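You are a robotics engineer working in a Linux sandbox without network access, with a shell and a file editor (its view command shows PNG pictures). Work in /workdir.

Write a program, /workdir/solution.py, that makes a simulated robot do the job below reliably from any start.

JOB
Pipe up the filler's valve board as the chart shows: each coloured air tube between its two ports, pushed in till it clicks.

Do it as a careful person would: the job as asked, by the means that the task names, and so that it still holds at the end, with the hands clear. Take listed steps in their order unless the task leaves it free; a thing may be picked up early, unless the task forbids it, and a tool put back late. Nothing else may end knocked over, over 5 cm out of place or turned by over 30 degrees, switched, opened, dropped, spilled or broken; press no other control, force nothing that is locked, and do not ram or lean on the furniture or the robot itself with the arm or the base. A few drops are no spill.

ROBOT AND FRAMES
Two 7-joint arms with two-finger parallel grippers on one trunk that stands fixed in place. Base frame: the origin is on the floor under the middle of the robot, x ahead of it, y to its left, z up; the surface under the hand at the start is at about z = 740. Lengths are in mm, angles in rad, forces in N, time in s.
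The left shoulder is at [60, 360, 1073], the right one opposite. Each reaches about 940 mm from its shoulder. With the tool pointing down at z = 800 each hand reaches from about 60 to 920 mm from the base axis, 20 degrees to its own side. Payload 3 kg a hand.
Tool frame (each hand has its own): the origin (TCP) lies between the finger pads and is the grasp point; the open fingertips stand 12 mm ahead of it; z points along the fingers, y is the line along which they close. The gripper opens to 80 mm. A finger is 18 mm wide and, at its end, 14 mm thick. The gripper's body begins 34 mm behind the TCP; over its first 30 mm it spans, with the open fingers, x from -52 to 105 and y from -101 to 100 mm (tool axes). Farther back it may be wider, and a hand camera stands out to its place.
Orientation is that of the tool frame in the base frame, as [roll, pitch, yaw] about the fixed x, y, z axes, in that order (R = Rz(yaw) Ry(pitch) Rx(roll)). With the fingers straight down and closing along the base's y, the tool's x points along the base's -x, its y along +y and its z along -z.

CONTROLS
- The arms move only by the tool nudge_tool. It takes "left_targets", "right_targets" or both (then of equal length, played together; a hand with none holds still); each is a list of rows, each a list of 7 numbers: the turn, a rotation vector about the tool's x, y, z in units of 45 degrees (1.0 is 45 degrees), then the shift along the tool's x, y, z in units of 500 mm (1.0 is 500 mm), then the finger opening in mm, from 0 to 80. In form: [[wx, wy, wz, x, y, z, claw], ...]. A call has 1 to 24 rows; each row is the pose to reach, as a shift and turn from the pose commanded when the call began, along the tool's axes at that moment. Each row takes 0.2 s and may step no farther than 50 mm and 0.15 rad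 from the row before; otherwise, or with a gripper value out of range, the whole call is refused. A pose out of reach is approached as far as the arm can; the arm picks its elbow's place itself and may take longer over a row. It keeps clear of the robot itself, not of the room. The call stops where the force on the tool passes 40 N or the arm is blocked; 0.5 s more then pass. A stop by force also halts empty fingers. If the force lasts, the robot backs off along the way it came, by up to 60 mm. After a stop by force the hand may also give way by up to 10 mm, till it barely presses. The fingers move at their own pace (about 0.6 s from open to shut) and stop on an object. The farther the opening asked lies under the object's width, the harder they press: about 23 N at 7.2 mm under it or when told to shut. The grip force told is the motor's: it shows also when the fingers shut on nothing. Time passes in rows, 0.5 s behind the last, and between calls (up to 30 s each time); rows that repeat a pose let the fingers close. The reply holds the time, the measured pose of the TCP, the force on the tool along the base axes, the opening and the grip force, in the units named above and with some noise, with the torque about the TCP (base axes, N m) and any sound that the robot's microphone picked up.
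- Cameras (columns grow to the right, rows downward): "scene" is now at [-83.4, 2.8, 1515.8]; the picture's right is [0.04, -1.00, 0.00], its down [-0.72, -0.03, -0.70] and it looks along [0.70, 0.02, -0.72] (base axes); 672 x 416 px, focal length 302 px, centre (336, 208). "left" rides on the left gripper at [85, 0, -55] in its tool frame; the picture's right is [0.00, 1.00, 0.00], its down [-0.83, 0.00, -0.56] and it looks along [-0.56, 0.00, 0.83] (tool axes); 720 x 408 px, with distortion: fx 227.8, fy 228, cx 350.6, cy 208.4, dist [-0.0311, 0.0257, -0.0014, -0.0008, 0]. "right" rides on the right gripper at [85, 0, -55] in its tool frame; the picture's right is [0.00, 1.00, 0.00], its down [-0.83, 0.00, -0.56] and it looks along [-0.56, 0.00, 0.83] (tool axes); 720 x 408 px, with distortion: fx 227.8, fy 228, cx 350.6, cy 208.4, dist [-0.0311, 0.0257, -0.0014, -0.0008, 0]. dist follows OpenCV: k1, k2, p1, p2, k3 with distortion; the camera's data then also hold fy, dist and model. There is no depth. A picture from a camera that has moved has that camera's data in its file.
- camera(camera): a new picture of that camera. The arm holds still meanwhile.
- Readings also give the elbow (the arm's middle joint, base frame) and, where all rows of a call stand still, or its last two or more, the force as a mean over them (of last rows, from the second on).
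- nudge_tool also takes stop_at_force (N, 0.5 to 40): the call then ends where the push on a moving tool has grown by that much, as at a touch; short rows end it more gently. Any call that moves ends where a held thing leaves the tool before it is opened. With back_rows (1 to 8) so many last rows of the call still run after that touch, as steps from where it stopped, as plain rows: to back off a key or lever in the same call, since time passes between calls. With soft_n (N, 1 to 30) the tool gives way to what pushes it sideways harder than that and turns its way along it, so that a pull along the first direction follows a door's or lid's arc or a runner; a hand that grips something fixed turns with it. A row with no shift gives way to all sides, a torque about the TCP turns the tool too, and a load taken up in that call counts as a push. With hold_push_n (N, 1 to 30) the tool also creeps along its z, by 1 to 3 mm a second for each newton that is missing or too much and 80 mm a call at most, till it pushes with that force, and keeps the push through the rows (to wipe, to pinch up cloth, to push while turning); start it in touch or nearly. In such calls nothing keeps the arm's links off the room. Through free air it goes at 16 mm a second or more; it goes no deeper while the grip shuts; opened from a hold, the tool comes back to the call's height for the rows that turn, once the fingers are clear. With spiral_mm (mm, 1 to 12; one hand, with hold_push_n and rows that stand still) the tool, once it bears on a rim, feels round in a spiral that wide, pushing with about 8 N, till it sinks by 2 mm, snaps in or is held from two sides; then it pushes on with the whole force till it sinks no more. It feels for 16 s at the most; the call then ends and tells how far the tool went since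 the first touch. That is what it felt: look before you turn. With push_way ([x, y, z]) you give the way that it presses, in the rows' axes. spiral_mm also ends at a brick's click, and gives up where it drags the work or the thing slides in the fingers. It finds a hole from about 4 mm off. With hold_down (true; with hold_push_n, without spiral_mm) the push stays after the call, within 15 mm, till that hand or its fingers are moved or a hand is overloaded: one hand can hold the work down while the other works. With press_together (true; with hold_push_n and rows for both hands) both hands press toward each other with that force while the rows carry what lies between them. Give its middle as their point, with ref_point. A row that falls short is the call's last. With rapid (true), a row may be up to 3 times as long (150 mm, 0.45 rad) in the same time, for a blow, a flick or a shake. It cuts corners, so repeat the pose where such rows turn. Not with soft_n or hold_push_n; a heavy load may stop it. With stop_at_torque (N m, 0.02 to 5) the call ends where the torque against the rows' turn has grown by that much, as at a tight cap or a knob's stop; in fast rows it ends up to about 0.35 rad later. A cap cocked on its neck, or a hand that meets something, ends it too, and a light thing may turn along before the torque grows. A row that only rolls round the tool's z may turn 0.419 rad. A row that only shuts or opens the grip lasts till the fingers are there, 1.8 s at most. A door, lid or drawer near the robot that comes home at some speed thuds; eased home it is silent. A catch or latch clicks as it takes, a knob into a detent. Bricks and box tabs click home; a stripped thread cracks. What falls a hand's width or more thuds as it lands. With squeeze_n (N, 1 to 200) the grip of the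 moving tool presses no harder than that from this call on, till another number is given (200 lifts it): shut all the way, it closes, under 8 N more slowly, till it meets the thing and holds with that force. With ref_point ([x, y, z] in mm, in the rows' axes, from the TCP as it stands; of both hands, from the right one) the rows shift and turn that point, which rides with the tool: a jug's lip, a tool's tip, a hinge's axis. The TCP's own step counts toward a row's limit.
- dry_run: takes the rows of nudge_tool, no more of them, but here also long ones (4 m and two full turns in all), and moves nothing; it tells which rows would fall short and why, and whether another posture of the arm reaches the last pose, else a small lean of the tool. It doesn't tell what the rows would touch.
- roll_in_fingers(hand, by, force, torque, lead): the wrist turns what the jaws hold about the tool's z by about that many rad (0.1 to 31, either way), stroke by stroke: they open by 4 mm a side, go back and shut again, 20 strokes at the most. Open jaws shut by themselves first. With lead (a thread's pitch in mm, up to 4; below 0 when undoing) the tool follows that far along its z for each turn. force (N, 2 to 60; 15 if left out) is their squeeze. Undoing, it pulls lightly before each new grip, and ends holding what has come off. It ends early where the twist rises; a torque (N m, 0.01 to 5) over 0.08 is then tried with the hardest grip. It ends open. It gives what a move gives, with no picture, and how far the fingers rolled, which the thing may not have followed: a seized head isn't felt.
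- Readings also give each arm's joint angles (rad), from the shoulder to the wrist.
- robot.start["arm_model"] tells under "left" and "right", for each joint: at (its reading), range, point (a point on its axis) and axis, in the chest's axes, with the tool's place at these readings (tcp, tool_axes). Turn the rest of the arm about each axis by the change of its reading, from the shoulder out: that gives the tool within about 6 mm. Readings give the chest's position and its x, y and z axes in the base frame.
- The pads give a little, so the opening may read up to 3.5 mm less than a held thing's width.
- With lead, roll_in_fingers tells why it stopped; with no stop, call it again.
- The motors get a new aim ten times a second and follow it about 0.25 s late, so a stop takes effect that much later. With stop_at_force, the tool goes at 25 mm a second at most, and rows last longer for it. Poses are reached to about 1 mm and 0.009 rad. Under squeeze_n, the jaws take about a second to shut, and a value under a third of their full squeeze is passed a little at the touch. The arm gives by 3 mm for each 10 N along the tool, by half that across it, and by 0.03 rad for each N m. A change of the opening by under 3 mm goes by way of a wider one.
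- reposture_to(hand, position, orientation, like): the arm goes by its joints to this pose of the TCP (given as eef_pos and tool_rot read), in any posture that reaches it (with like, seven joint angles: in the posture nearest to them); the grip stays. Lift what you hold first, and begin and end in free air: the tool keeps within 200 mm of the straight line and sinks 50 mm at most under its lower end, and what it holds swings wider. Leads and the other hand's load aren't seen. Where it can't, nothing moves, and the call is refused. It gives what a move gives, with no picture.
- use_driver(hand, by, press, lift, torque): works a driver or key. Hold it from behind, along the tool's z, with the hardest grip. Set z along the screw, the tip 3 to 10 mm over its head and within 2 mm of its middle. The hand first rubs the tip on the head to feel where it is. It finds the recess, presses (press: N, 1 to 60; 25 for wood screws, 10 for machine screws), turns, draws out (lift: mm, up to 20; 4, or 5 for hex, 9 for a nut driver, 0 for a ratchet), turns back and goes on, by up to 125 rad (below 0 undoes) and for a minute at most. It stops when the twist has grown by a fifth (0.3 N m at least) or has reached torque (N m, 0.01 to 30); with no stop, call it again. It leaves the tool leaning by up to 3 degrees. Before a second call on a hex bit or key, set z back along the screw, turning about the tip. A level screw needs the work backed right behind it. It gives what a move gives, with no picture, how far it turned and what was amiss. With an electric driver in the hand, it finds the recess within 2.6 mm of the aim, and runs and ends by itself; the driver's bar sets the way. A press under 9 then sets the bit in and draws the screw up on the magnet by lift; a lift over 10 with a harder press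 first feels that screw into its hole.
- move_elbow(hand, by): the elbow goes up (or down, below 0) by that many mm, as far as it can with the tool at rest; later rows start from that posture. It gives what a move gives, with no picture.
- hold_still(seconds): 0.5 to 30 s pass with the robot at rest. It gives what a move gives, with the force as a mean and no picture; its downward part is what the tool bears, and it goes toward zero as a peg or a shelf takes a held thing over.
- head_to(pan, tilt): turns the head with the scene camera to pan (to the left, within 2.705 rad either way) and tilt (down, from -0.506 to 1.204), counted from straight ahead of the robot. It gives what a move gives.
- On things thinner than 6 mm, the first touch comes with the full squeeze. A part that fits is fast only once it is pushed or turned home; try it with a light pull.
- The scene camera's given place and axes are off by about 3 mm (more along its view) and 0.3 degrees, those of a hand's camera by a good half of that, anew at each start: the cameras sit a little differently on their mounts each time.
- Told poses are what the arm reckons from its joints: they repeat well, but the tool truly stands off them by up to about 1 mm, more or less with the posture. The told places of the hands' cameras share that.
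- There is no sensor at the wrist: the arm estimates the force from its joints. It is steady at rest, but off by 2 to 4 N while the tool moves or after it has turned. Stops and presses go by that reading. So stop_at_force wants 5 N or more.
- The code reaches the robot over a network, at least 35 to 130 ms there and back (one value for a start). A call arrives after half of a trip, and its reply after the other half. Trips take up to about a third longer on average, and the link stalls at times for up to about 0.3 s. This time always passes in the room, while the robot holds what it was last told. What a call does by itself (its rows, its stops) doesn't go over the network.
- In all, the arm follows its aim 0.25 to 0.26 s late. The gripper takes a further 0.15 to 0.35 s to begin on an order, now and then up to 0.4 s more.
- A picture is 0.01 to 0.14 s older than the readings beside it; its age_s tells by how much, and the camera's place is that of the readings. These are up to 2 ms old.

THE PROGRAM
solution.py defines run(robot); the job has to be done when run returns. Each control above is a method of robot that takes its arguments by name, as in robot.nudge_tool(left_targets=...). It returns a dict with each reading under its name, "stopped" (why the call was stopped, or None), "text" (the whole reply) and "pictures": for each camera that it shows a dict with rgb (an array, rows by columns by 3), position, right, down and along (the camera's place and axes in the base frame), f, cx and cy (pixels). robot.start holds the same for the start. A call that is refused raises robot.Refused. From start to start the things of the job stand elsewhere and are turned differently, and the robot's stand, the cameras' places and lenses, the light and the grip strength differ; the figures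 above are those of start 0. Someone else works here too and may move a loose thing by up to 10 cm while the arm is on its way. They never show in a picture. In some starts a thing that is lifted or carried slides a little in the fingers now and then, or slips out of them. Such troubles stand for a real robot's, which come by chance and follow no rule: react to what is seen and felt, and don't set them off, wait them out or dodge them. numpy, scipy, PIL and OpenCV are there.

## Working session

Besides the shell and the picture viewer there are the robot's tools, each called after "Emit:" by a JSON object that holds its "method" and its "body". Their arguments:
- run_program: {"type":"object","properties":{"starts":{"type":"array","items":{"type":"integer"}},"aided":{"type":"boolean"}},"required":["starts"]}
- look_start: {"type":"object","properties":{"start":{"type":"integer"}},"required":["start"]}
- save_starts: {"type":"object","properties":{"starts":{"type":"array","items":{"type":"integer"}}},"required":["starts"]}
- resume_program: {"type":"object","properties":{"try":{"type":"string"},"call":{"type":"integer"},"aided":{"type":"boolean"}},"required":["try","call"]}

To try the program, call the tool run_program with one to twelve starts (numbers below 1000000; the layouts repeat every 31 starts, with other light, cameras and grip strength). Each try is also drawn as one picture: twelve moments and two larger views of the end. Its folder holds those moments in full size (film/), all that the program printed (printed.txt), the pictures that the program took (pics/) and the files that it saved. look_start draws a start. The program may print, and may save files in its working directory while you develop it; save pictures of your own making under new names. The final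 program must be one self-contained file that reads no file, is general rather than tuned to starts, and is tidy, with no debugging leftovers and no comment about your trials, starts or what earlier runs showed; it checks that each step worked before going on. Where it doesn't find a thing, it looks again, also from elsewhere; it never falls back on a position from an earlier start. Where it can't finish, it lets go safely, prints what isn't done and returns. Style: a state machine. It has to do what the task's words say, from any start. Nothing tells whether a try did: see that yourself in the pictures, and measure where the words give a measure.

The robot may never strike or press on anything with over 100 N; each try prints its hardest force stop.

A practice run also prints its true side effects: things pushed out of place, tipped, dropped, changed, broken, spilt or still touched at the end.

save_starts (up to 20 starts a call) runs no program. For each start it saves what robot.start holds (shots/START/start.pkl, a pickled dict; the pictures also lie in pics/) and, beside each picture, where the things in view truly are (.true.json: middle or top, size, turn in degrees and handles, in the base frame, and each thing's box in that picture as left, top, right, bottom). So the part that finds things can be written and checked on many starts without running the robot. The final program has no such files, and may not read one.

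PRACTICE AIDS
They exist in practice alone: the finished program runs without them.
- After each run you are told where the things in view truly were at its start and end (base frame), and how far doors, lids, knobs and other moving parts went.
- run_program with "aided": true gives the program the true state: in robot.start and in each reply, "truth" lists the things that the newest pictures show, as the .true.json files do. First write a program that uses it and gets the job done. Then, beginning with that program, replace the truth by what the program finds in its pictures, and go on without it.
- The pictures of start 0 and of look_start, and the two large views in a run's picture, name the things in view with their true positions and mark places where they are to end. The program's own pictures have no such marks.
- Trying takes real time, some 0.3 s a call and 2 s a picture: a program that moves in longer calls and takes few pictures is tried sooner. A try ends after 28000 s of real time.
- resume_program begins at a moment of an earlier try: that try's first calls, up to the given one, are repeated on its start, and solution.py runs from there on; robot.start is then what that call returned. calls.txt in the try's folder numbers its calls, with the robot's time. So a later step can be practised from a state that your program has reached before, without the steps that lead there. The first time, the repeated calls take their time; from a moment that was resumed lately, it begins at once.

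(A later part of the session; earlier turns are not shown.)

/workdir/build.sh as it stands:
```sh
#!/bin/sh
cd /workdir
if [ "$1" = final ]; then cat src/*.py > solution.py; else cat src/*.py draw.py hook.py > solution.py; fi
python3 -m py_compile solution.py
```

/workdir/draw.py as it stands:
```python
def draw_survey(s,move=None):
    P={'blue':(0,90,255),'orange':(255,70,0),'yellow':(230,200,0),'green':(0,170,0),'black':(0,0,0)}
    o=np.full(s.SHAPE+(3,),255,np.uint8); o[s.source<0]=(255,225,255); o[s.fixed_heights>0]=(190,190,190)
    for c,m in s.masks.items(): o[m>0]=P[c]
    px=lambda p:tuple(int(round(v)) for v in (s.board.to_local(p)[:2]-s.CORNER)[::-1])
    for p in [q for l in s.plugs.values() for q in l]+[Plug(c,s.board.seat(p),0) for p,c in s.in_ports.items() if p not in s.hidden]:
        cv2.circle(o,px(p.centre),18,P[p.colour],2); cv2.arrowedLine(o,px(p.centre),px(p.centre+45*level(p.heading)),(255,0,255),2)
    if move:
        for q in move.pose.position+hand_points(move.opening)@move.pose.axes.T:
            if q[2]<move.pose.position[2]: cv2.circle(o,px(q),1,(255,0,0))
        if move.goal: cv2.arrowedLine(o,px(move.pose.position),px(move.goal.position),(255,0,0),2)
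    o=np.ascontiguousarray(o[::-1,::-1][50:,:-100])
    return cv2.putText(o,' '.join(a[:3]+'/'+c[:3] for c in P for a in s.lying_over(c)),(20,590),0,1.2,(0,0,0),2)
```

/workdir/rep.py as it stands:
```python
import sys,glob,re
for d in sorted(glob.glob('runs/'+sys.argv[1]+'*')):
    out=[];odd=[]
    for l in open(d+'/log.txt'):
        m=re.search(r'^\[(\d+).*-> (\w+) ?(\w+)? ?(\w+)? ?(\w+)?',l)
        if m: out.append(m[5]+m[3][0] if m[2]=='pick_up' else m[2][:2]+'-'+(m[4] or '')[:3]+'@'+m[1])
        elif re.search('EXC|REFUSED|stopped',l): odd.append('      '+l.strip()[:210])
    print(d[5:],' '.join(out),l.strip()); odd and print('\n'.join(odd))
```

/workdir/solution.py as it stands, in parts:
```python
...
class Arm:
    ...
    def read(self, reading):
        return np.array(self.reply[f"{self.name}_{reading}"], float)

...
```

```bash
cd /workdir; python3 rep.py 034 | cut -c1-190; ./build.sh final; md5sum solution.py; awk 'length>108{print FILENAME":"FNR": "length}' solution.py; python3 -m pyflakes solution.py 2>&1 | head; grep -n -i "truth\|open(\|pickle\|imwrite\|start [0-9]\|trial" solution.py; python3 - <<'EOF'
import ast,re
s=open('/workdir/solution.py').read(); t=ast.parse(s)
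names=[n.name for n in ast.walk(t) if isinstance(n,(ast.FunctionDef,ast.ClassDef))]+[a.asname or a.name for n in ast.walk(t) if isinstance(n,(ast.Import,ast.ImportFrom)) for a in n.names]+[n.id for n in ast.walk(t) if isinstance(n,ast.Name) and isinstance(n.ctx,ast.Store)]
print('unused:',[n for n in set(names) if len(re.findall(r'\b'+n+r'\b',s))<2])
EOF
```

```text
034_start249 sh-yel@43 sh-yel@67 Al 1l sh-gre@115 4r Dr sh-bla@217 Bl 2r 1r Rl 5r Cr 3r Al pr-ora@534 fi-0@670 [672 1125]    finish done 10
      [99 162] pick_up EXC Trouble('the fingers did not shut on the orange plug alone') [616. 231. 756.] h64 t20 w 18.4
034_start255 sh-gre@43 sh-bla@67 5r Cr 4r Dr Bl 2r Al 3r 1l Rl pr-blu@451 fi-0@587 [589 973]    finish done 10
034_start271 sh-bla@43 sh-bla@67 sh-blu@91 sh-blu@115 5r Cr sh-yel@211 2r Bl 1l Rl Al 3r 4r Dr pr-gre@525 fi-0@661 [663 1075]    finish done 10
034_start272 sh-gre@43 ra-yel@67 sh-yel@88 ra-bla@112 5r Cr Bl 2r 4r Dr Al 3r 1l Rl pr-blu@498 fi-0@634 [636 1044]    finish done 10
034_start274 sh-yel@43 sh-ora@67 ra-bla@91 sh-gre@111 5r Cr 4r Dr Al 3r 2r Bl 1l Rl pr-blu@498 fi-0@634 [636 1004]    finish done 10
034_start276 sh-yel@43 sh-gre@67 ra-bla@91 5r Cr Bl 2r Al 3r 4r Dr 1l Rl pr-blu@483 fi-0@619 [621 1033]    finish done 10
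      [313 543]    nudge_tool stopped:  ['heard: snap'] [(([742.7, -44.7, 786.1]), ([-23.9,   2.5,   7.5]))]
034_start278 ra-gre@44 sh-yel@65 ra-bla@89 sh-bla@109 Bl 2r 5r Cr 4r Dr Rl 1r Al 3r pr-ora@503 fi-0@640 [642 1061]    finish done 10
      [486 827]    nudge_tool stopped:  ['heard: snap'] [(([741.7, -94.9, 787.7]), ([-23.8,   7.2,   1.5]))]
76d3f2e814659f83a030b329fc0e52d1  solution.py
python3.13: No module named pyflakes
519:        trial, errors = unpack(values)
520:        seen = [View(picture, errors[hand]).project(trial.port(name)) - pixel
522:        return np.r_[np.ravel(seen), values[4:], 2 * (trial.origin[2] - TABLE)]
unused: ['combinations']
```

```bash
cd /workdir && ls && cat build.sh && cat src/1_head.py && grep -n "trial" src/*.py; grep -n "combinations" src/*.py
```

```text
__pycache__
base.py
boards.pkl
build.sh
dev.py
draw.py
e.py
ed.py
hook.py
inject.py
inject2.py
keep
land.py
lib.py
m.py
pics
probe.py
probe2.py
probe3.py
probe4.py
probe5.py
probe6.py
rep.py
runs
shots
sim.py
solution.py
src
start0
sv.py
t.py
t10.py
t11.py
t12.py
t13.py
t14.py
t15.py
t16.py
t17.py
t18.py
t19.py
t2.py
t20.py
t21.py
t22.py
t3.py
t4.py
t5.py
t6.py
t7.py
t8.py
t9.py
v
#!/bin/sh
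cd /workdir
if [ "$1" = final ]; then cat src/*.py > solution.py; else cat src/*.py draw.py hook.py > solution.py; fi
python3 -m py_compile solution.py
"""Pipes up the valve board: each coloured air tube between the two ports that the chart names.

Only the hand cameras are used. Lengths are in mm, angles in degrees. A hand's attitude is its
heading (the level direction in which its camera stands out) and its tilt (how far the fingers
lean that way from straight down). A plug is held with its stem pointing along the heading.
"""
from collections import Counter
from dataclasses import dataclass, replace
from functools import cached_property, lru_cache, wraps
from itertools import combinations, product

import cv2
import numpy as np
from scipy import ndimage
from scipy.optimize import least_squares
from scipy.spatial import cKDTree
from scipy.spatial.transform import Rotation

TABLE = 740.0
UP = np.array([0.0, 0.0, 1.0])
TRAVEL_HEIGHT = TABLE + 170
ELBOW = 3
EASY_HEADING = 105

# A plug is a brass ferrule, a coloured sleeve and a steel stem; its place is the sleeve's middle.
SLEEVE_RADIUS = 7.5
SLEEVE_HALF = 13.0
FERRULE_RADIUS = 5.0
PLUG_HALF = 23.0
TUBE_RADIUS = 3.0
TUBE_LENGTHS = {"blue": 460, "orange": 460, "yellow": 380, "green": 400, "black": 340}

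# Hue and saturation of the colours, the most vivid first, in a picture divided by the table's colour.
HUES = {"orange": (14, 0.61), "yellow": (50, 0.63), "blue": (-147, 0.65), "green": (138, 0.40)}
COLOURS = (*HUES, "black")
WHITE = 249

# The board's build, in its own axes: x into the ports, y to the left, z up from the table.
PORTS = {"R": 320, "A": 245, "B": 175, "1": 76, "2": 38, "3": 0, "4": -38, "5": -76,
         "C": -153, "D": -209}
PORT_HEIGHT = 38.2
RING_RADIUS, RING_DEPTH, BORE_RADIUS = 7.5, 2.7, 3.3
BLOCKS = np.array([
    [[4, 299, 0], [62, 341, 72]], [[11, 305, 72], [41, 335, 105]],
    [[4, 155, 0], [62, 265, 72]], [[21, 128, 30], [39, 155, 48]],
    [[4, -99, 0], [66, 99, 72]], [[16, -91, 72], [48, 91, 94]],
    [[4, -228, 0], [62, -134, 66]], [[19, -252, 30], [37, -228, 48]],
    *[[[-1, y - 11, 28], [4, y + 11, 50]] for y in PORTS.values()]])
CHART_FOOT = 66
CLICKS = {"snap", "click"}

GRIP_TILT = 20.0
GRIP_BEHIND, GRIP_ABOVE = 3.5, 8.3
FINGERTIP_EDGE = np.array([-9.0, 0.0, 12.0])
FINGERTIP_GAP = 1.7
PORT_OPENING = 24

# The arm is springy: aiming this far past a plug that stands firm loads it with about 20 and 7 N.
FIRM_PUSH, LIGHT_PULL = 8.0, 2.7


class Trouble(Exception):
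    """A step did not go as planned."""


def remembered(method):
    """Makes a method of one argument keep its results in the instance."""
    @wraps(method)
    def recall(self, key):
        results = vars(self).setdefault(f"known_{method.__name__}", {})
        if key not in results:
            results[key] = method(self, key)
        return results[key]
    return recall


def level(heading):
    """The level unit vector of a heading."""
    angle = np.radians(heading)
    return np.stack([np.cos(angle), np.sin(angle), 0 * angle], axis=-1)


def heading_of(vector):
    return float(np.degrees(np.arctan2(vector[1], vector[0])))


def wrapped(angle, around=0.0):
    """The same angle, within half a turn of another."""
    return (angle - around + 180) % 360 - 180 + around


def unit(vectors):
    return vectors / np.linalg.norm(vectors, axis=-1, keepdims=True)


def least_distance(points, others):
    return np.min(cKDTree(others).query(points)[0])


def ramp(values, zero, one):
    """A step that rises evenly from 0 at one value to 1 at another."""
    return np.clip((values - zero) / (one - zero), 0, 1)


def corners(box):
    return np.array(list(product(*np.transpose(box))), float)


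def disc(radius):
    return cv2.getStructuringElement(cv2.MORPH_ELLIPSE, (2 * radius + 1,) * 2)


@dataclass
class Pose:
    position: np.ndarray
    heading: float
    tilt: float

    @property
    def axes(self):
        lean = Rotation.from_euler("ZY", [self.heading, -self.tilt], degrees=True)
        return lean.as_matrix() @ np.diag([1.0, -1.0, -1.0])

    def shifted(self, by):
        return replace(self, position=self.position + by)

    def at_height(self, z):
        return self.shifted((z - self.position[2]) * UP)

    def toward(self, other, share):
        return Pose(self.position + share * (other.position - self.position),
                    self.heading + share * (other.heading - self.heading),
                    self.tilt + share * (other.tilt - self.tilt))


src/3_view.py:175:        trial, errors = unpack(values)
src/3_view.py:176:        seen = [View(picture, errors[hand]).project(trial.port(name)) - pixel
src/3_view.py:178:        return np.r_[np.ravel(seen), values[4:], 2 * (trial.origin[2] - TABLE)]
src/1_head.py:10:from itertools import combinations, product
```

```bash
cd /workdir && sed -i 's/from itertools import combinations, product/from itertools import product/' src/1_head.py && sed -n 160,185p src/3_view.py && grep -n "guess" src/3_view.py
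```

```text
    around = patch[row + 28:row + 101, column + 28:column + 101]
    if match.max() < 0.75 or view.sample(view.beside_hand, around).mean() < 0.97:
        return None
    return view.project(around[36, 36])


def fit_board(board, sightings):
    """Fits the board's place and the cameras' mounting errors to (hand, picture, port, pixel) items."""
    hands = sorted({sighting[0] for sighting in sightings})
    spread = np.array([1.5, 1.5, 2.5, 0.2, 0.2, 0.2])

    def unpack(values):
        return Board(values[:3], values[3]), dict(zip(hands, values[4:].reshape(-1, 6) * spread))

    def misses(values):
        trial, errors = unpack(values)
        seen = [View(picture, errors[hand]).project(trial.port(name)) - pixel
                for hand, picture, name, pixel in sightings]
        return np.r_[np.ravel(seen), values[4:], 2 * (trial.origin[2] - TABLE)]

    first = np.r_[board.origin, board.heading, np.zeros(6 * len(hands))]
    return unpack(least_squares(misses, first, loss="soft_l1", max_nfev=15).x)


def read_chart(view, board):
    """Reads which two ports each colour joins, from the order of the lines that leave the ports."""
249:def fit_plug(view, guess, spans, stiffness=0.01):
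251:    frame = np.array([level(guess.heading), level(guess.heading + 90)])
257:        centres, headings = guess.centre + changes[:, :2] @ frame, guess.heading + changes[:, 2]
258:        scores = sleeve_scores(view, guess.colour, centres, level(headings))
261:    return Plug(guess.colour, centres[i], headings[i], scores[i])
276:    guesses = np.array(list(product(range(-4, 5, 2), range(-4, 5, 2), [0], range(0, 180, 10))))
277:    best = guesses[sleeve_scores(view, colour, spot + guesses[:, :3], level(guesses[:, 3])).argmax()]
```

```bash
cd /workdir && wc -l src/*.py && cat src/2_*.py
```

```text
  135 src/1_head.py
  209 src/2_arm.py
  285 src/3_view.py
  248 src/4_survey.py
  298 src/5_plan.py
  374 src/6_job.py
 1549 total
class Arm:
    """One arm: its kinematics, its moves and its camera."""

    def __init__(self, robot, name):
        self.robot, self.name = robot, name
        self.side = 1 if name == "left" else -1
        self.reply = robot.start
        self.model = {key: np.array(value) for key, value in robot.start["arm_model"][name].items()}
        self.chest = np.array(robot.start["chest position"])
        self.pose, self.axes = self.measured_pose(), self.measured_axes()
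        self.opening = 80.0
        self.mount_error = np.zeros(6)
        self.sounds = set()

    def call(self, control, **arguments):
        """Calls one of the robot's controls and notes what was heard meanwhile."""
        reply = getattr(self.robot, control)(**arguments)
        for line in reply["text"].splitlines():
            if line.startswith("heard:"):
                self.sounds.update(line.replace(",", " ").split()[1:])
        return reply

    def read(self, reading):
        return np.array(self.reply[f"{self.name}_{reading}"], float)

    def measured_axes(self):
        return Rotation.from_euler("xyz", self.read("tool_rot")).as_matrix()

    def measured_pose(self):
        """Where the hand stands, with its heading counted the way the wrist is wound."""
        ahead, joints = self.measured_axes()[:, 0], np.degrees(self.read("joint angles"))
        wound = self.side * (180 + joints[6] + joints[4] - joints[2] - joints[0])
        return Pose(self.read("eef_pos"), wrapped(heading_of(ahead), wound),
                    float(np.degrees(np.arcsin(ahead[2]))))

    def look(self):
        picture = self.call("camera", camera=self.name)["pictures"][self.name]
        fingers = [self.read("eef_pos") + corners(box) @ self.measured_axes().T
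                   for box in finger_boxes(self.read("grip_width"))]
        return View(picture, self.mount_error, fingers)

    def forward(self, joints):
        """The tool's position and axes, the Jacobian and the wrist's position at these joints."""
        model = self.model
        turns = Rotation.from_rotvec(model["axis"] * (joints - model["at"])[:, None]).as_matrix()
        turn, shift, axes, points = np.eye(3), self.chest, [], []
        for step, axis, point in zip(turns, model["axis"], model["point"]):
            axes.append(turn @ axis)
            points.append(turn @ point + shift)
            shift = shift + turn @ (point - step @ point)
            turn = turn @ step
        tool = turn @ model["tcp"] + shift
        jacobian = np.vstack([np.cross(axes, tool - points).T / 300, np.transpose(axes)])
        return tool, turn @ model["tool_axes"].T, jacobian, points[5]

    def posture(self, pose):
        """Joints for a pose, with the elbow up and clear of their limits; None if out of reach."""
        bearing = -self.side * heading_of(pose.position - self.chest - self.model["point"][0])
        joints = np.radians([bearing, 30, 0, 115, 0, 40, bearing + self.side * pose.heading - 180])
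        low, high = self.model["range"].T + [[0.25], [-0.25]]
        low[ELBOW], high[ELBOW] = low[ELBOW] + 0.45, high[ELBOW] + 0.1
        centring = np.array([0, 0, 1e-4, 0, 1e-4, 0, 0])
        goal = pose.axes
        for _ in range(40):
            position, axes, jacobian, _ = self.forward(joints)
            miss = np.r_[(pose.position - position) / 300, cv2.Rodrigues(goal @ axes.T)[0][:, 0]]
            excess = joints - np.clip(joints, low, high)
            barrier = 0.1 * (excess != 0)
            step = np.linalg.solve(jacobian.T @ jacobian + np.diag(centring + barrier + 3e-4),
                                   jacobian.T @ miss - centring * joints - barrier * excess)
            joints = joints + step / max(1, np.abs(step).max() / 0.4)
            if np.abs(step).max() < 2e-3:
                break
        natural = abs(joints[2]) < 1.4 and abs(joints[4]) < 1.4
        return joints if natural and np.linalg.norm(miss) < 0.005 else None

    def stretch(self, position):
        """How far out from the shoulder a position lies."""
        return np.linalg.norm((position - self.chest - self.model["point"][0])[:2])

    def twist(self, heading):
        """How far the wrist is wound from the middle of its range at a heading."""
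        return abs(heading - EASY_HEADING * self.side)

    def windings(self, heading):
        """The ways in which the wrist might be wound to a heading, the easiest first."""
        nearest = wrapped(heading, EASY_HEADING * self.side)
        return [way for way in (nearest, nearest - 360, nearest + 360) if self.twist(way) < 195]

    def try_travel(self, goal, slack=40.0, splits=3):
        """Moves by the joints, at most slack off the straight way; tells whether the hand got there."""
        joints = self.posture(goal)
        if joints is None:
            return self.try_glide(goal)
        halfway = self.pose.toward(goal, 0.5)
        position, axes, _, _ = self.forward((self.read("joint angles") + joints) / 2)
        stray = np.linalg.norm(position - halfway.position) + 70 * np.linalg.norm(axes - halfway.axes)
        if stray > slack and splits and self.posture(halfway) is not None:
            if not self.try_travel(halfway, slack, splits - 1) and self.reply["stopped"]:
                return False
            return self.try_travel(goal, slack, splits - 1)
        try:
            self.reply = self.call(
                "reposture_to", hand=self.name, position=goal.position.tolist(), like=joints.tolist(),
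                orientation=Rotation.from_matrix(goal.axes).as_euler("xyz").tolist())
        except self.robot.Refused:
            return self.try_glide(goal)
        return self.arrived(goal)

    def travel(self, goal, slack=40.0):
        self.insist(self.try_travel(goal, slack))

    def try_glide(self, goal, step=30.0, rest=0, **options):
        """Moves in a straight line, by step mm a row; tells whether the hand got there."""
        start = self.pose
        turn = np.hypot(goal.heading - start.heading, goal.tilt - start.tilt)
        count = int(max(np.linalg.norm(goal.position - start.position) / step, turn / 6)) + 1
        way = [start.toward(goal, (i + 1) / count) for i in range(count)] + [goal] * rest
        while way:
            part, way = way[:24], way[24:]
            rows = [[*Rotation.from_matrix(self.axes.T @ pose.axes).as_rotvec() / (np.pi / 4),
                     *self.axes.T @ (pose.position - self.pose.position) / 500, self.opening]
                    for pose in part]
            self.reply = self.call("nudge_tool", **{f"{self.name}_targets": rows}, **options)
            if not self.arrived(part[-1], "hold_push_n" in options):
                return False
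        return True

    def glide(self, goal, step=30.0, rest=0, **options):
        self.insist(self.try_glide(goal, step, rest, **options))

    def lean(self, by):
        """Aims this far from where the hand stands, and tells how far it went that way."""
        start = self.read("eef_pos")
        self.try_glide(replace(self.pose, position=start + by), step=2, rest=1)
        return (self.read("eef_pos") - start) @ unit(by)

    def insist(self, arrived):
        if not arrived:
            raise Trouble(f"the {self.name} hand fell short: {self.reply['stopped'] or 'out of reach'}")

    def arrived(self, goal, yielded=False):
        """Notes the pose now commanded: the goal or, after a stop, where the hand stands."""
        if yielded or self.reply["stopped"] or np.linalg.norm(self.read("eef_pos") - goal.position) > 12:
            self.pose, self.axes = self.measured_pose(), self.measured_axes()
            return False
        self.pose, self.axes = goal, goal.axes
        return True

    def grip(self, opening):
        """Sets the fingers and tells the width at which they come to rest."""
        self.opening = float(opening)
        self.try_glide(self.pose, rest=2)
        for _ in range(3):
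            if abs(self.read("grip_width") - opening) < 1 or self.read("finger_force") > 8 > opening:
                break
            self.try_glide(self.pose, rest=1)
        return float(self.read("grip_width"))

    def rise(self, height=TRAVEL_HEIGHT):
        if self.pose.position[2] < height - 1:
            self.glide(self.pose.at_height(height))

    def park(self):
        home = Pose(np.array([420.0, 440.0 * self.side, TABLE + 320]), 120.0 * self.side, 0.0)
        if np.linalg.norm(self.pose.position - home.position) > 5:
            self.rise()
            self.travel(home, slack=80)


def finger_boxes(opening):
    """Boxes round the fingers, in tool axes."""
    gap = opening / 2
    parts = [(9, 0, 14, -8, 12), (10, 5, 20, -20, -8), (11, 5, 27, -36, -20)]
    return [np.sort([[-x, side * (gap + inner), back], [x, side * (gap + outer), front]], axis=0)
            for x, inner, outer, back, front in parts for side in (1, -1)]


@lru_cache
def hand_points(opening):
    """Points all over the fingers, the gripper's body and its camera, in tool axes."""
    body = np.array([[[-13, -86, -45], [13, 86, -34]], [[-20, -103, -66], [20, 103, -45]],
                     [[-32, -103, -80], [32, 103, -66]], [[-52, -17, -83], [-27, 17, -44]],
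                     [[32, -8, -80], [72, 8, -64]], [[72, -12, -85], [88, 12, -52]],
                     [[86, -12, -85], [110, 12, -46]]])
    parts = [(box, 4) for box in finger_boxes(opening)] + [(box, 11) for box in body]
    return np.array([point for box, pitch in parts for point in product(
        *[np.linspace(low, high, int((high - low) / pitch) + 2) for low, high in box.T])])


def grip_pose(centre, heading, slid=0.0, pitch=0.0):
    """The hand's pose for holding a plug level. One that lay nose down sits higher in the fingers."""
    raised = SLEEVE_HALF * np.sin(np.radians(max(-pitch, 0)))
    offset = [GRIP_BEHIND + slid + 0.8 * raised, 0, raised - GRIP_ABOVE]
    turn = Rotation.from_euler("ZY", [heading, pitch], degrees=True)
    return Pose(centre - turn.apply(offset), heading, GRIP_TILT - pitch)


def pinch_pose(spot, heading):
    """The hand's pose, fingers straight down, for pinching a tube that lies on the table."""
    return Pose(np.array([spot[0], spot[1], TABLE + FINGERTIP_GAP + FINGERTIP_EDGE[2]]), heading, 0.0)


def fingertip_pose(spot, heading, tilt):
    """The hand's pose with the fingertips' rear edge just over a spot on the table."""
    pose = Pose(np.array([spot[0], spot[1], TABLE + FINGERTIP_GAP]), heading, tilt)
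    return pose.shifted(-pose.axes @ FINGERTIP_EDGE)
```

```bash
cd /workdir && cat src/6_*.py
```

```text
class Job:
    """The state machine. Each state is a method that returns the next one, or None at the end."""

    MOST_MOVES = 60
    MOST_TROUBLES = 30

    def __init__(self, robot):
        self.robot = robot
        self.arms = [Arm(robot, "left"), Arm(robot, "right")]
        self.board = self.chart = self.survey = self.planner = self.move = None
        self.clicked = {}
        self.pressed = set()
        self.tried = []
        self.vain_looks = 0
        self.troubles = 0

    def run(self):
        state = self.locate_board
        while state:
            try:
                state = state()
            except (Trouble, self.robot.Refused) as trouble:
                print(f"{state.__name__}: {trouble}")
                self.troubles += 1
                state = self.recover
        self.report()

    def use(self, arm):
        """Makes this the working arm and gets the other one out of its way."""
        for other in self.arms:
            if other is not arm:
                self.arm = other
                other.park()
        self.arm = arm
        return arm

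    def locate_board(self):
        lookouts = (0, 590, 0), (1, 590, -80), (0, 520, 150), (1, 500, -200), (0, 650, 60)
        for index, x, y in lookouts:
            arm = self.use(self.arms[index])
            arm.rise()
            arm.travel(Pose(np.array([x, y, TABLE + 200]), 180.0 * arm.side, -12.0))
            self.board = find_board(arm.look())
            if self.board:
                return self.measure_ports
        print("The valve board was not found.")
        return self.finish

    def measure_ports(self):
        """Fits the board's place and the cameras' mounts to the port rings, roughly and then finely."""
        shots = [(arm, view) for arm in self.arms for view in self.port_views(self.use(arm))]
        for _ in range(2):
            sightings = []
            for arm, shot in shots:
                view = View(shot.picture, arm.mount_error, shot.fingers)
                abreast = self.board.to_local(view.position)[1]
                rings = [(name, find_ring(view, self.board, name))
                         for name, y in PORTS.items() if abs(y - abreast) < 150]
                sightings += [(arm.name, view.picture, *ring) for ring in rings if ring[1] is not None]
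            if min(sum(sighting[0] == arm.name for sighting in sightings) for arm in self.arms) < 5:
                raise Trouble("too few ports showed")
            self.board, errors = fit_board(self.board, sightings)
            for arm in self.arms:
                arm.mount_error = errors[arm.name]
        return self.study_chart

    def port_views(self, arm):
        """Yields views of the ports from near by, with the camera upright and upside down."""
        lanes = (230, 70) if arm.side > 0 else (-150, -20)
        shift = 12 * self.troubles
        for x, z, heading, tilt, order in ((-80, 110, 180, -15, lanes), (-115, 90, 0, 27, lanes[::-1])):
            poses = [self.board.pose(x - shift, y, z + shift, heading * arm.side, tilt) for y in order]
            poses = [pose for pose in poses if arm.posture(pose) is not None]
            arm.rise()
            for pose in poses[:1]:
                arm.travel(replace(pose.at_height(TRAVEL_HEIGHT), tilt=tilt / 2))
            for pose in poses:
                arm.travel(pose, slack=20)
                yield arm.look()

    def study_chart(self):
        lookouts = (1, -110, 40, 200), (0, -90, 80, 180), (1, -160, 20, 230), (0, -130, 60, 250)
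        for index, x, y, z in lookouts:
            arm = self.use(self.arms[index])
            arm.rise()
            arm.travel(self.board.pose(x, y, z, 180 * arm.side, -35))
            self.chart = read_chart(arm.look(), self.board)
            if self.chart:
                return self.survey_table
        print("The chart could not be read.")
        return self.finish

    def survey_table(self):
        """Looks the table over with both hands; after a look in vain, from other places."""
        dx, dy, dz = ((0, 0, 0), (35, -45, -20), (-25, 40, 20))[self.vain_looks % 3]
        views = []
        for arm in sorted(self.arms, key=lambda arm: arm is not self.arm):
            rows = (-98, -340) if not views else (-340, -98)
            self.arm = arm
            arm.rise()
            if arm.opening < 80:
                arm.grip(80)
            y = 50 + (170 + dy) * arm.side
            for x in rows:
                arm.travel(self.board.pose(x + dx, y, 200 + dz, 180 * arm.side, 12))
                views.append(arm.look())
        self.take_in(views)
        popped = any("pop" in arm.sounds for arm in self.arms)
        gone = self.survey.hidden if popped else self.survey.fallen_out()
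        if gone:
            self.clicked = {port: colour for port, colour in self.clicked.items() if port not in gone}
            self.take_in(views)
        for arm in self.arms:
            arm.sounds.clear()
        return self.choose

    def take_in(self, views):
        self.survey = Survey(self.board, views, self.clicked)
        self.planner = Planner(self.arms, self.chart, self.survey, self.tried)

    def choose(self):
        if len(self.clicked) == len(PORTS):
            return self.press_again if len(self.pressed) < len(PORTS) else self.finish
        if len(self.tried) >= self.MOST_MOVES:
            return self.finish
        self.pressed.clear()
        self.move = next(filter(None, self.planner.moves(self.vain_looks < 2)), None)
        if self.move is None:
            self.vain_looks += 1
            return self.survey_table if self.vain_looks < 4 else self.finish
        self.vain_looks = 0
        self.tried.append(self.move)
        self.use(self.move.arm)
        return getattr(self, self.move.state)

    def hover(self, pose, height):
        """Brings the working hand over a pose."""
        arm = self.arm
        arm.rise()
        arm.travel(pose.at_height(TRAVEL_HEIGHT))
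        arm.travel(pose.shifted(height * UP), slack=5)

    def come_down(self, pose):
        """Lowers the hand onto a pose, feeling its way over the last part."""
        arm = self.arm
        arm.glide(pose.at_height(arm.pose.position[2]))
        arm.glide(pose.shifted(25 * UP), step=20)
        arm.try_glide(pose, step=5, rest=1, stop_at_force=9)
        if np.linalg.norm(arm.read("eef_pos") - pose.position) > 3:
            raise Trouble("something is under the hand")

    def rake(self):
        arm, move = self.arm, self.move
        arm.grip(0)
        self.hover(move.pose, 70)
        self.come_down(move.pose)
        arm.try_glide(move.goal, step=8, stop_at_force=10)
        arm.glide(arm.pose.shifted(8 * level(arm.pose.heading) + 4 * UP))
        return self.survey_table

    def shift(self):
        arm, move = self.arm, self.move
        arm.grip(move.opening)
        self.hover(move.pose, 70)
        self.come_down(move.pose)
        if arm.grip(0) < 1.5:
            raise Trouble(f"the fingers missed the {move.colour} tube")
        lift = (40 if self.care() else 60) * UP
        arm.glide(move.pose.toward(move.goal, 0.05).shifted(lift), step=15, **self.care())
        arm.glide(move.goal.shifted(lift), step=15, **self.care())
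        return self.put_down

    def pick_up(self):
        """Looks at the plug from just above, takes it and checks the grip."""
        arm, move = self.arm, self.move
        pose = move.pose
        self.hover(pose, 70)
        self.take_in([*self.survey.views, arm.look()])
        poses = [grip_pose(plug.centre, wrapped(plug.heading, pose.heading))
                 for plug in self.survey.plugs[move.colour]]
        pose = min(poses, key=lambda near: np.linalg.norm(near.position - pose.position), default=None)
        if (pose is None or np.linalg.norm(pose.position - move.pose.position) > 15
                or abs(pose.heading - move.pose.heading) > 25):
            raise Trouble(f"the {move.colour} plug is not where it was")
        opening = self.planner.grip_opening(move.colour, pose)
        if opening is None:
            self.tried.append(move)
            return self.choose
        arm.grip(opening)
        self.come_down(pose)
        if not 12 < arm.grip(0) < 15.5:
            raise Trouble(f"the fingers did not shut on the {move.colour} plug alone")
        arm.glide(pose.shifted(45 * UP), step=12)
        self.check_grip()
        return self.bend_round if self.survey.ends_in(move.colour) else self.lay_out

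    def measure_slide(self):
        """How far ahead of its usual place the plug sits in the fingers."""
        arm, colour = self.arm, self.move.colour
        along = level(arm.pose.heading)
        usual = arm.read("eef_pos") + GRIP_BEHIND * along - GRIP_ABOVE * UP
        self.check_grip()
        plug = fit_plug(arm.look(), Plug(colour, usual, arm.pose.heading), (8, 2, 0), 0.03)
        if plug.score < (0.12 if colour == "black" else 0.25):
            raise Trouble(f"the {colour} plug does not show in the fingers")
        slid = (plug.centre - usual) @ along
        if abs(slid) > 6.5:
            raise Trouble(f"the {colour} plug has slid in the fingers")
        return slid

    def check_grip(self):
        if self.arm.read("grip_width") < 10:
            raise Trouble(f"the {self.move.colour} plug slipped out")

    def carry(self, goal, slowly=False):
        """Takes the held plug to a pose in free air, or as near to it as the arm gets."""
        arm = self.arm
        arrived = arm.try_glide(goal, step=12) if slowly else arm.try_travel(goal, slack=25)
        arm.insist(arrived or not arm.reply["stopped"])
        self.check_grip()

    def approach_pose(self):
        return self.planner.seat_pose(self.move.port).shifted(-50 * self.board.axes[0] + 40 * UP)

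    def lay_out(self):
        """Lifts the tube clear of the others and lays it from a free spot to the port."""
        arm, move = self.arm, self.move
        length = TUBE_LENGTHS[move.colour]
        spot = self.planner.landing(move.colour, move.port).centre
        approach = self.approach_pose()
        heading = heading_of(approach.position - spot)
        top = Pose(spot + 85 * level(heading) + (length + 30) * UP, heading, GRIP_TILT)
        if arm.posture(top) is None:
            top.heading = self.board.heading + 20 * arm.side
        arm.rise()
        places = [arm.pose.toward(top, share).position for share in (0.5, 0.65, 0.8)]
        in_reach = (place for place in places if arm.stretch(place) < 600)
        hoist = replace(top, position=next(in_reach, top.position))
        self.carry(hoist.at_height(TABLE + 0.75 * length))
        self.carry(hoist.at_height(top.position[2]), slowly=True)
        for ahead, down in ((0, 0), (25, 75), (115, 110)):
            self.carry(top.shifted(ahead * level(heading) - down * UP), slowly=True)
        self.carry(approach)
        return self.insert

    def bend_round(self):
        """Brings the second plug round in a bow, on the side away from the first."""
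        arm, move = self.arm, self.move
        first = PORTS[self.planner.other_port(move.colour, move.port)]
        aside = max(110, 0.8 * abs(PORTS[move.port] - first))
        bow = self.board.pose(-0.56 * TUBE_LENGTHS[move.colour], first + arm.side * aside, 100,
                              90 * arm.side, GRIP_TILT)
        if arm.side * (arm.pose.heading - bow.heading) > 0:
            self.carry(bow)
        self.carry(self.approach_pose().shifted([-25, -10 * arm.side, 0] @ self.board.axes))
        arm.glide(self.approach_pose())
        return self.insert

    def insert(self):
        """Brings the stem to its port; where it jams, tries again as if the plug were pitched."""
        arm, move, inward = self.arm, self.move, self.board.axes[0]
        slid = self.measure_slide()
        seems_nose_down = slid < -1.2
        for pitch in (-6, -14, 3) if seems_nose_down else (-2, -11, 7):
            pose = grip_pose(self.board.seat(move.port), self.board.heading, slid, pitch)
            arm.glide(pose.shifted(-24 * inward), step=15)
            arm.glide(pose.shifted(-13 * inward), step=6, rest=1)
            if self.push_home(pose):
                self.clicked[move.port] = move.colour
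                self.press_and_let_go()
                return self.survey_table
        raise Trouble(f"the {move.colour} plug did not go into port {move.port}")

    def push_home(self, home):
        """Tells whether a pushed plug clicks and withstands a light pull; if not, draws it back."""
        arm, inward = self.arm, self.board.axes[0]
        self.check_grip()
        arm.sounds -= CLICKS
        way = (arm.axes.T @ inward).tolist()
        arm.try_glide(arm.pose, rest=2, hold_push_n=20, spiral_mm=5, push_way=way)
        in_line = home.shifted((arm.pose.position - home.position) @ inward * inward)
        for rock in (0, 3, -3):
            if not arm.sounds & CLICKS:
                arm.try_glide(in_line.shifted(FIRM_PUSH * inward + rock * UP), step=1.5, rest=1)
        if arm.sounds & CLICKS and arm.lean(-LIGHT_PULL * inward) < 0.7 * LIGHT_PULL:
            return True
        self.check_grip()
        arm.glide(in_line.shifted(-18 * inward), step=2)
        return False

    def press_and_let_go(self):
        """Presses the held plug up to the stop in its port, eases off and lifts the opened hand."""
        arm, inward = self.arm, self.board.axes[0]
        for _ in range(3):
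            if arm.lean(FIRM_PUSH * inward) < 2:
                break
        arm.lean(1.0 * inward)
        arm.grip(PORT_OPENING)
        arm.glide(arm.pose.shifted(30 * UP - 3 * inward), step=10)

    def press_again(self):
        """Presses the next plug home once more, since later work may have tugged at its tube."""
        port = next(port for port in PORTS if port not in self.pressed)
        self.pressed.add(port)
        pose = grip_pose(self.board.seat(port), self.board.heading, slid=2.0)
        arm = self.use(min(self.arms, key=lambda arm: arm.stretch(pose.position)))
        self.move = Move("press_again", arm, self.clicked[port], pose, PORT_OPENING, port)
        arm.grip(PORT_OPENING)
        self.hover(pose, 50)
        self.come_down(pose)
        if arm.grip(0) < 10:
            raise Trouble(f"the {self.clicked.pop(port)} plug has left port {port}")
        self.press_and_let_go()
        return self.press_again if len(self.pressed) < len(PORTS) else self.survey_table

    def put_down(self):
        """Lays what the hand holds on the table, clear of the board and the edges, and lets go."""
        arm, move, survey = self.arm, self.move, self.survey
        x, y, z = self.board.to_local(arm.pose.position)
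        if move.state == "pick_up" and not survey.ends_in(move.colour):
            y = np.clip(y, survey.right_edge + 220, survey.left_edge - 350)
            arm.rise(TABLE + 70)
            if z > 250:
                arm.try_glide(self.board.pose(-260, y, z, 0, GRIP_TILT), step=12)
            arm.try_travel(self.board.pose(-100, y, 70, 0, GRIP_TILT + 10), slack=10)
        else:
            y = np.clip(y, survey.right_edge + 110, survey.left_edge - 110)
            arm.rise(TABLE + 50)
            over = self.board.to_base([min(x, -160), y, np.clip(z, 50, 80)])
            arm.try_glide(replace(arm.pose, position=over), step=20, **self.care())
        arm.try_glide(arm.pose.at_height(TABLE + 18), step=5, stop_at_force=8)
        arm.grip(arm.read("grip_width") + 16)
        arm.try_glide(arm.pose.shifted(40 * UP), step=10)
        return self.survey_table

    def care(self):
        """The force at which a move is to stop while the tube in the hand has an end in."""
        return {"stop_at_force": 9} if self.survey.ends_in(self.move.colour) else {}

    def recover(self):
        """Lets go safely, lifts the hand and begins anew with a look."""
        arm = self.arm
        try:
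            holding = arm.opening == 0 and arm.read("grip_width") > 1.5
            if holding and self.move.port not in self.clicked and arm.pose.position[2] > TABLE + 25:
                self.put_down()
            elif arm.opening == 0:
                arm.grip(self.move.opening)
            arm.rise()
        except (Trouble, self.robot.Refused) as trouble:
            print(f"recover: {trouble}")
        if self.troubles > (self.MOST_TROUBLES if self.chart else 4):
            return self.finish
        return self.survey_table if self.chart else self.locate_board

    def finish(self):
        for arm in sorted(self.arms, key=lambda arm: arm is not self.arm):
            try:
                arm.park()
            except (Trouble, self.robot.Refused) as trouble:
                print(f"finish: {trouble}")

    def report(self):
        if not self.chart:
            print("Not done: no tube is fitted.")
            return
        missing = [f"{colour} into port {port}" for colour, ports in self.chart.items()
                   for port in ports if port not in self.clicked]
        print("Not done: " + ", ".join(missing) if missing else "All ten plugs clicked home.")


def run(robot):
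    Job(robot).run()
```

```bash
cd /workdir && sed -i '175,178s/\btrial\b/placed/g' src/3_view.py && sed -n 173,180p src/3_view.py && ./build.sh final && cp solution.py keep/final_v7.py && md5sum solution.py && python3 -m pyflakes solution.py 2>&1 | head; awk 'length>110' solution.py | head; grep -n "open(\|truth\|pickle\|imwrite\|\.save" solution.py
```

```text
    def misses(values):
        placed, errors = unpack(values)
        seen = [View(picture, errors[hand]).project(placed.port(name)) - pixel
                for hand, picture, name, pixel in sightings]
        return np.r_[np.ravel(seen), values[4:], 2 * (placed.origin[2] - TABLE)]

    first = np.r_[board.origin, board.heading, np.zeros(6 * len(hands))]
bbdbf8ef812c98324bcc8c27f6db50d0  solution.py
python3.13: No module named pyflakes
```

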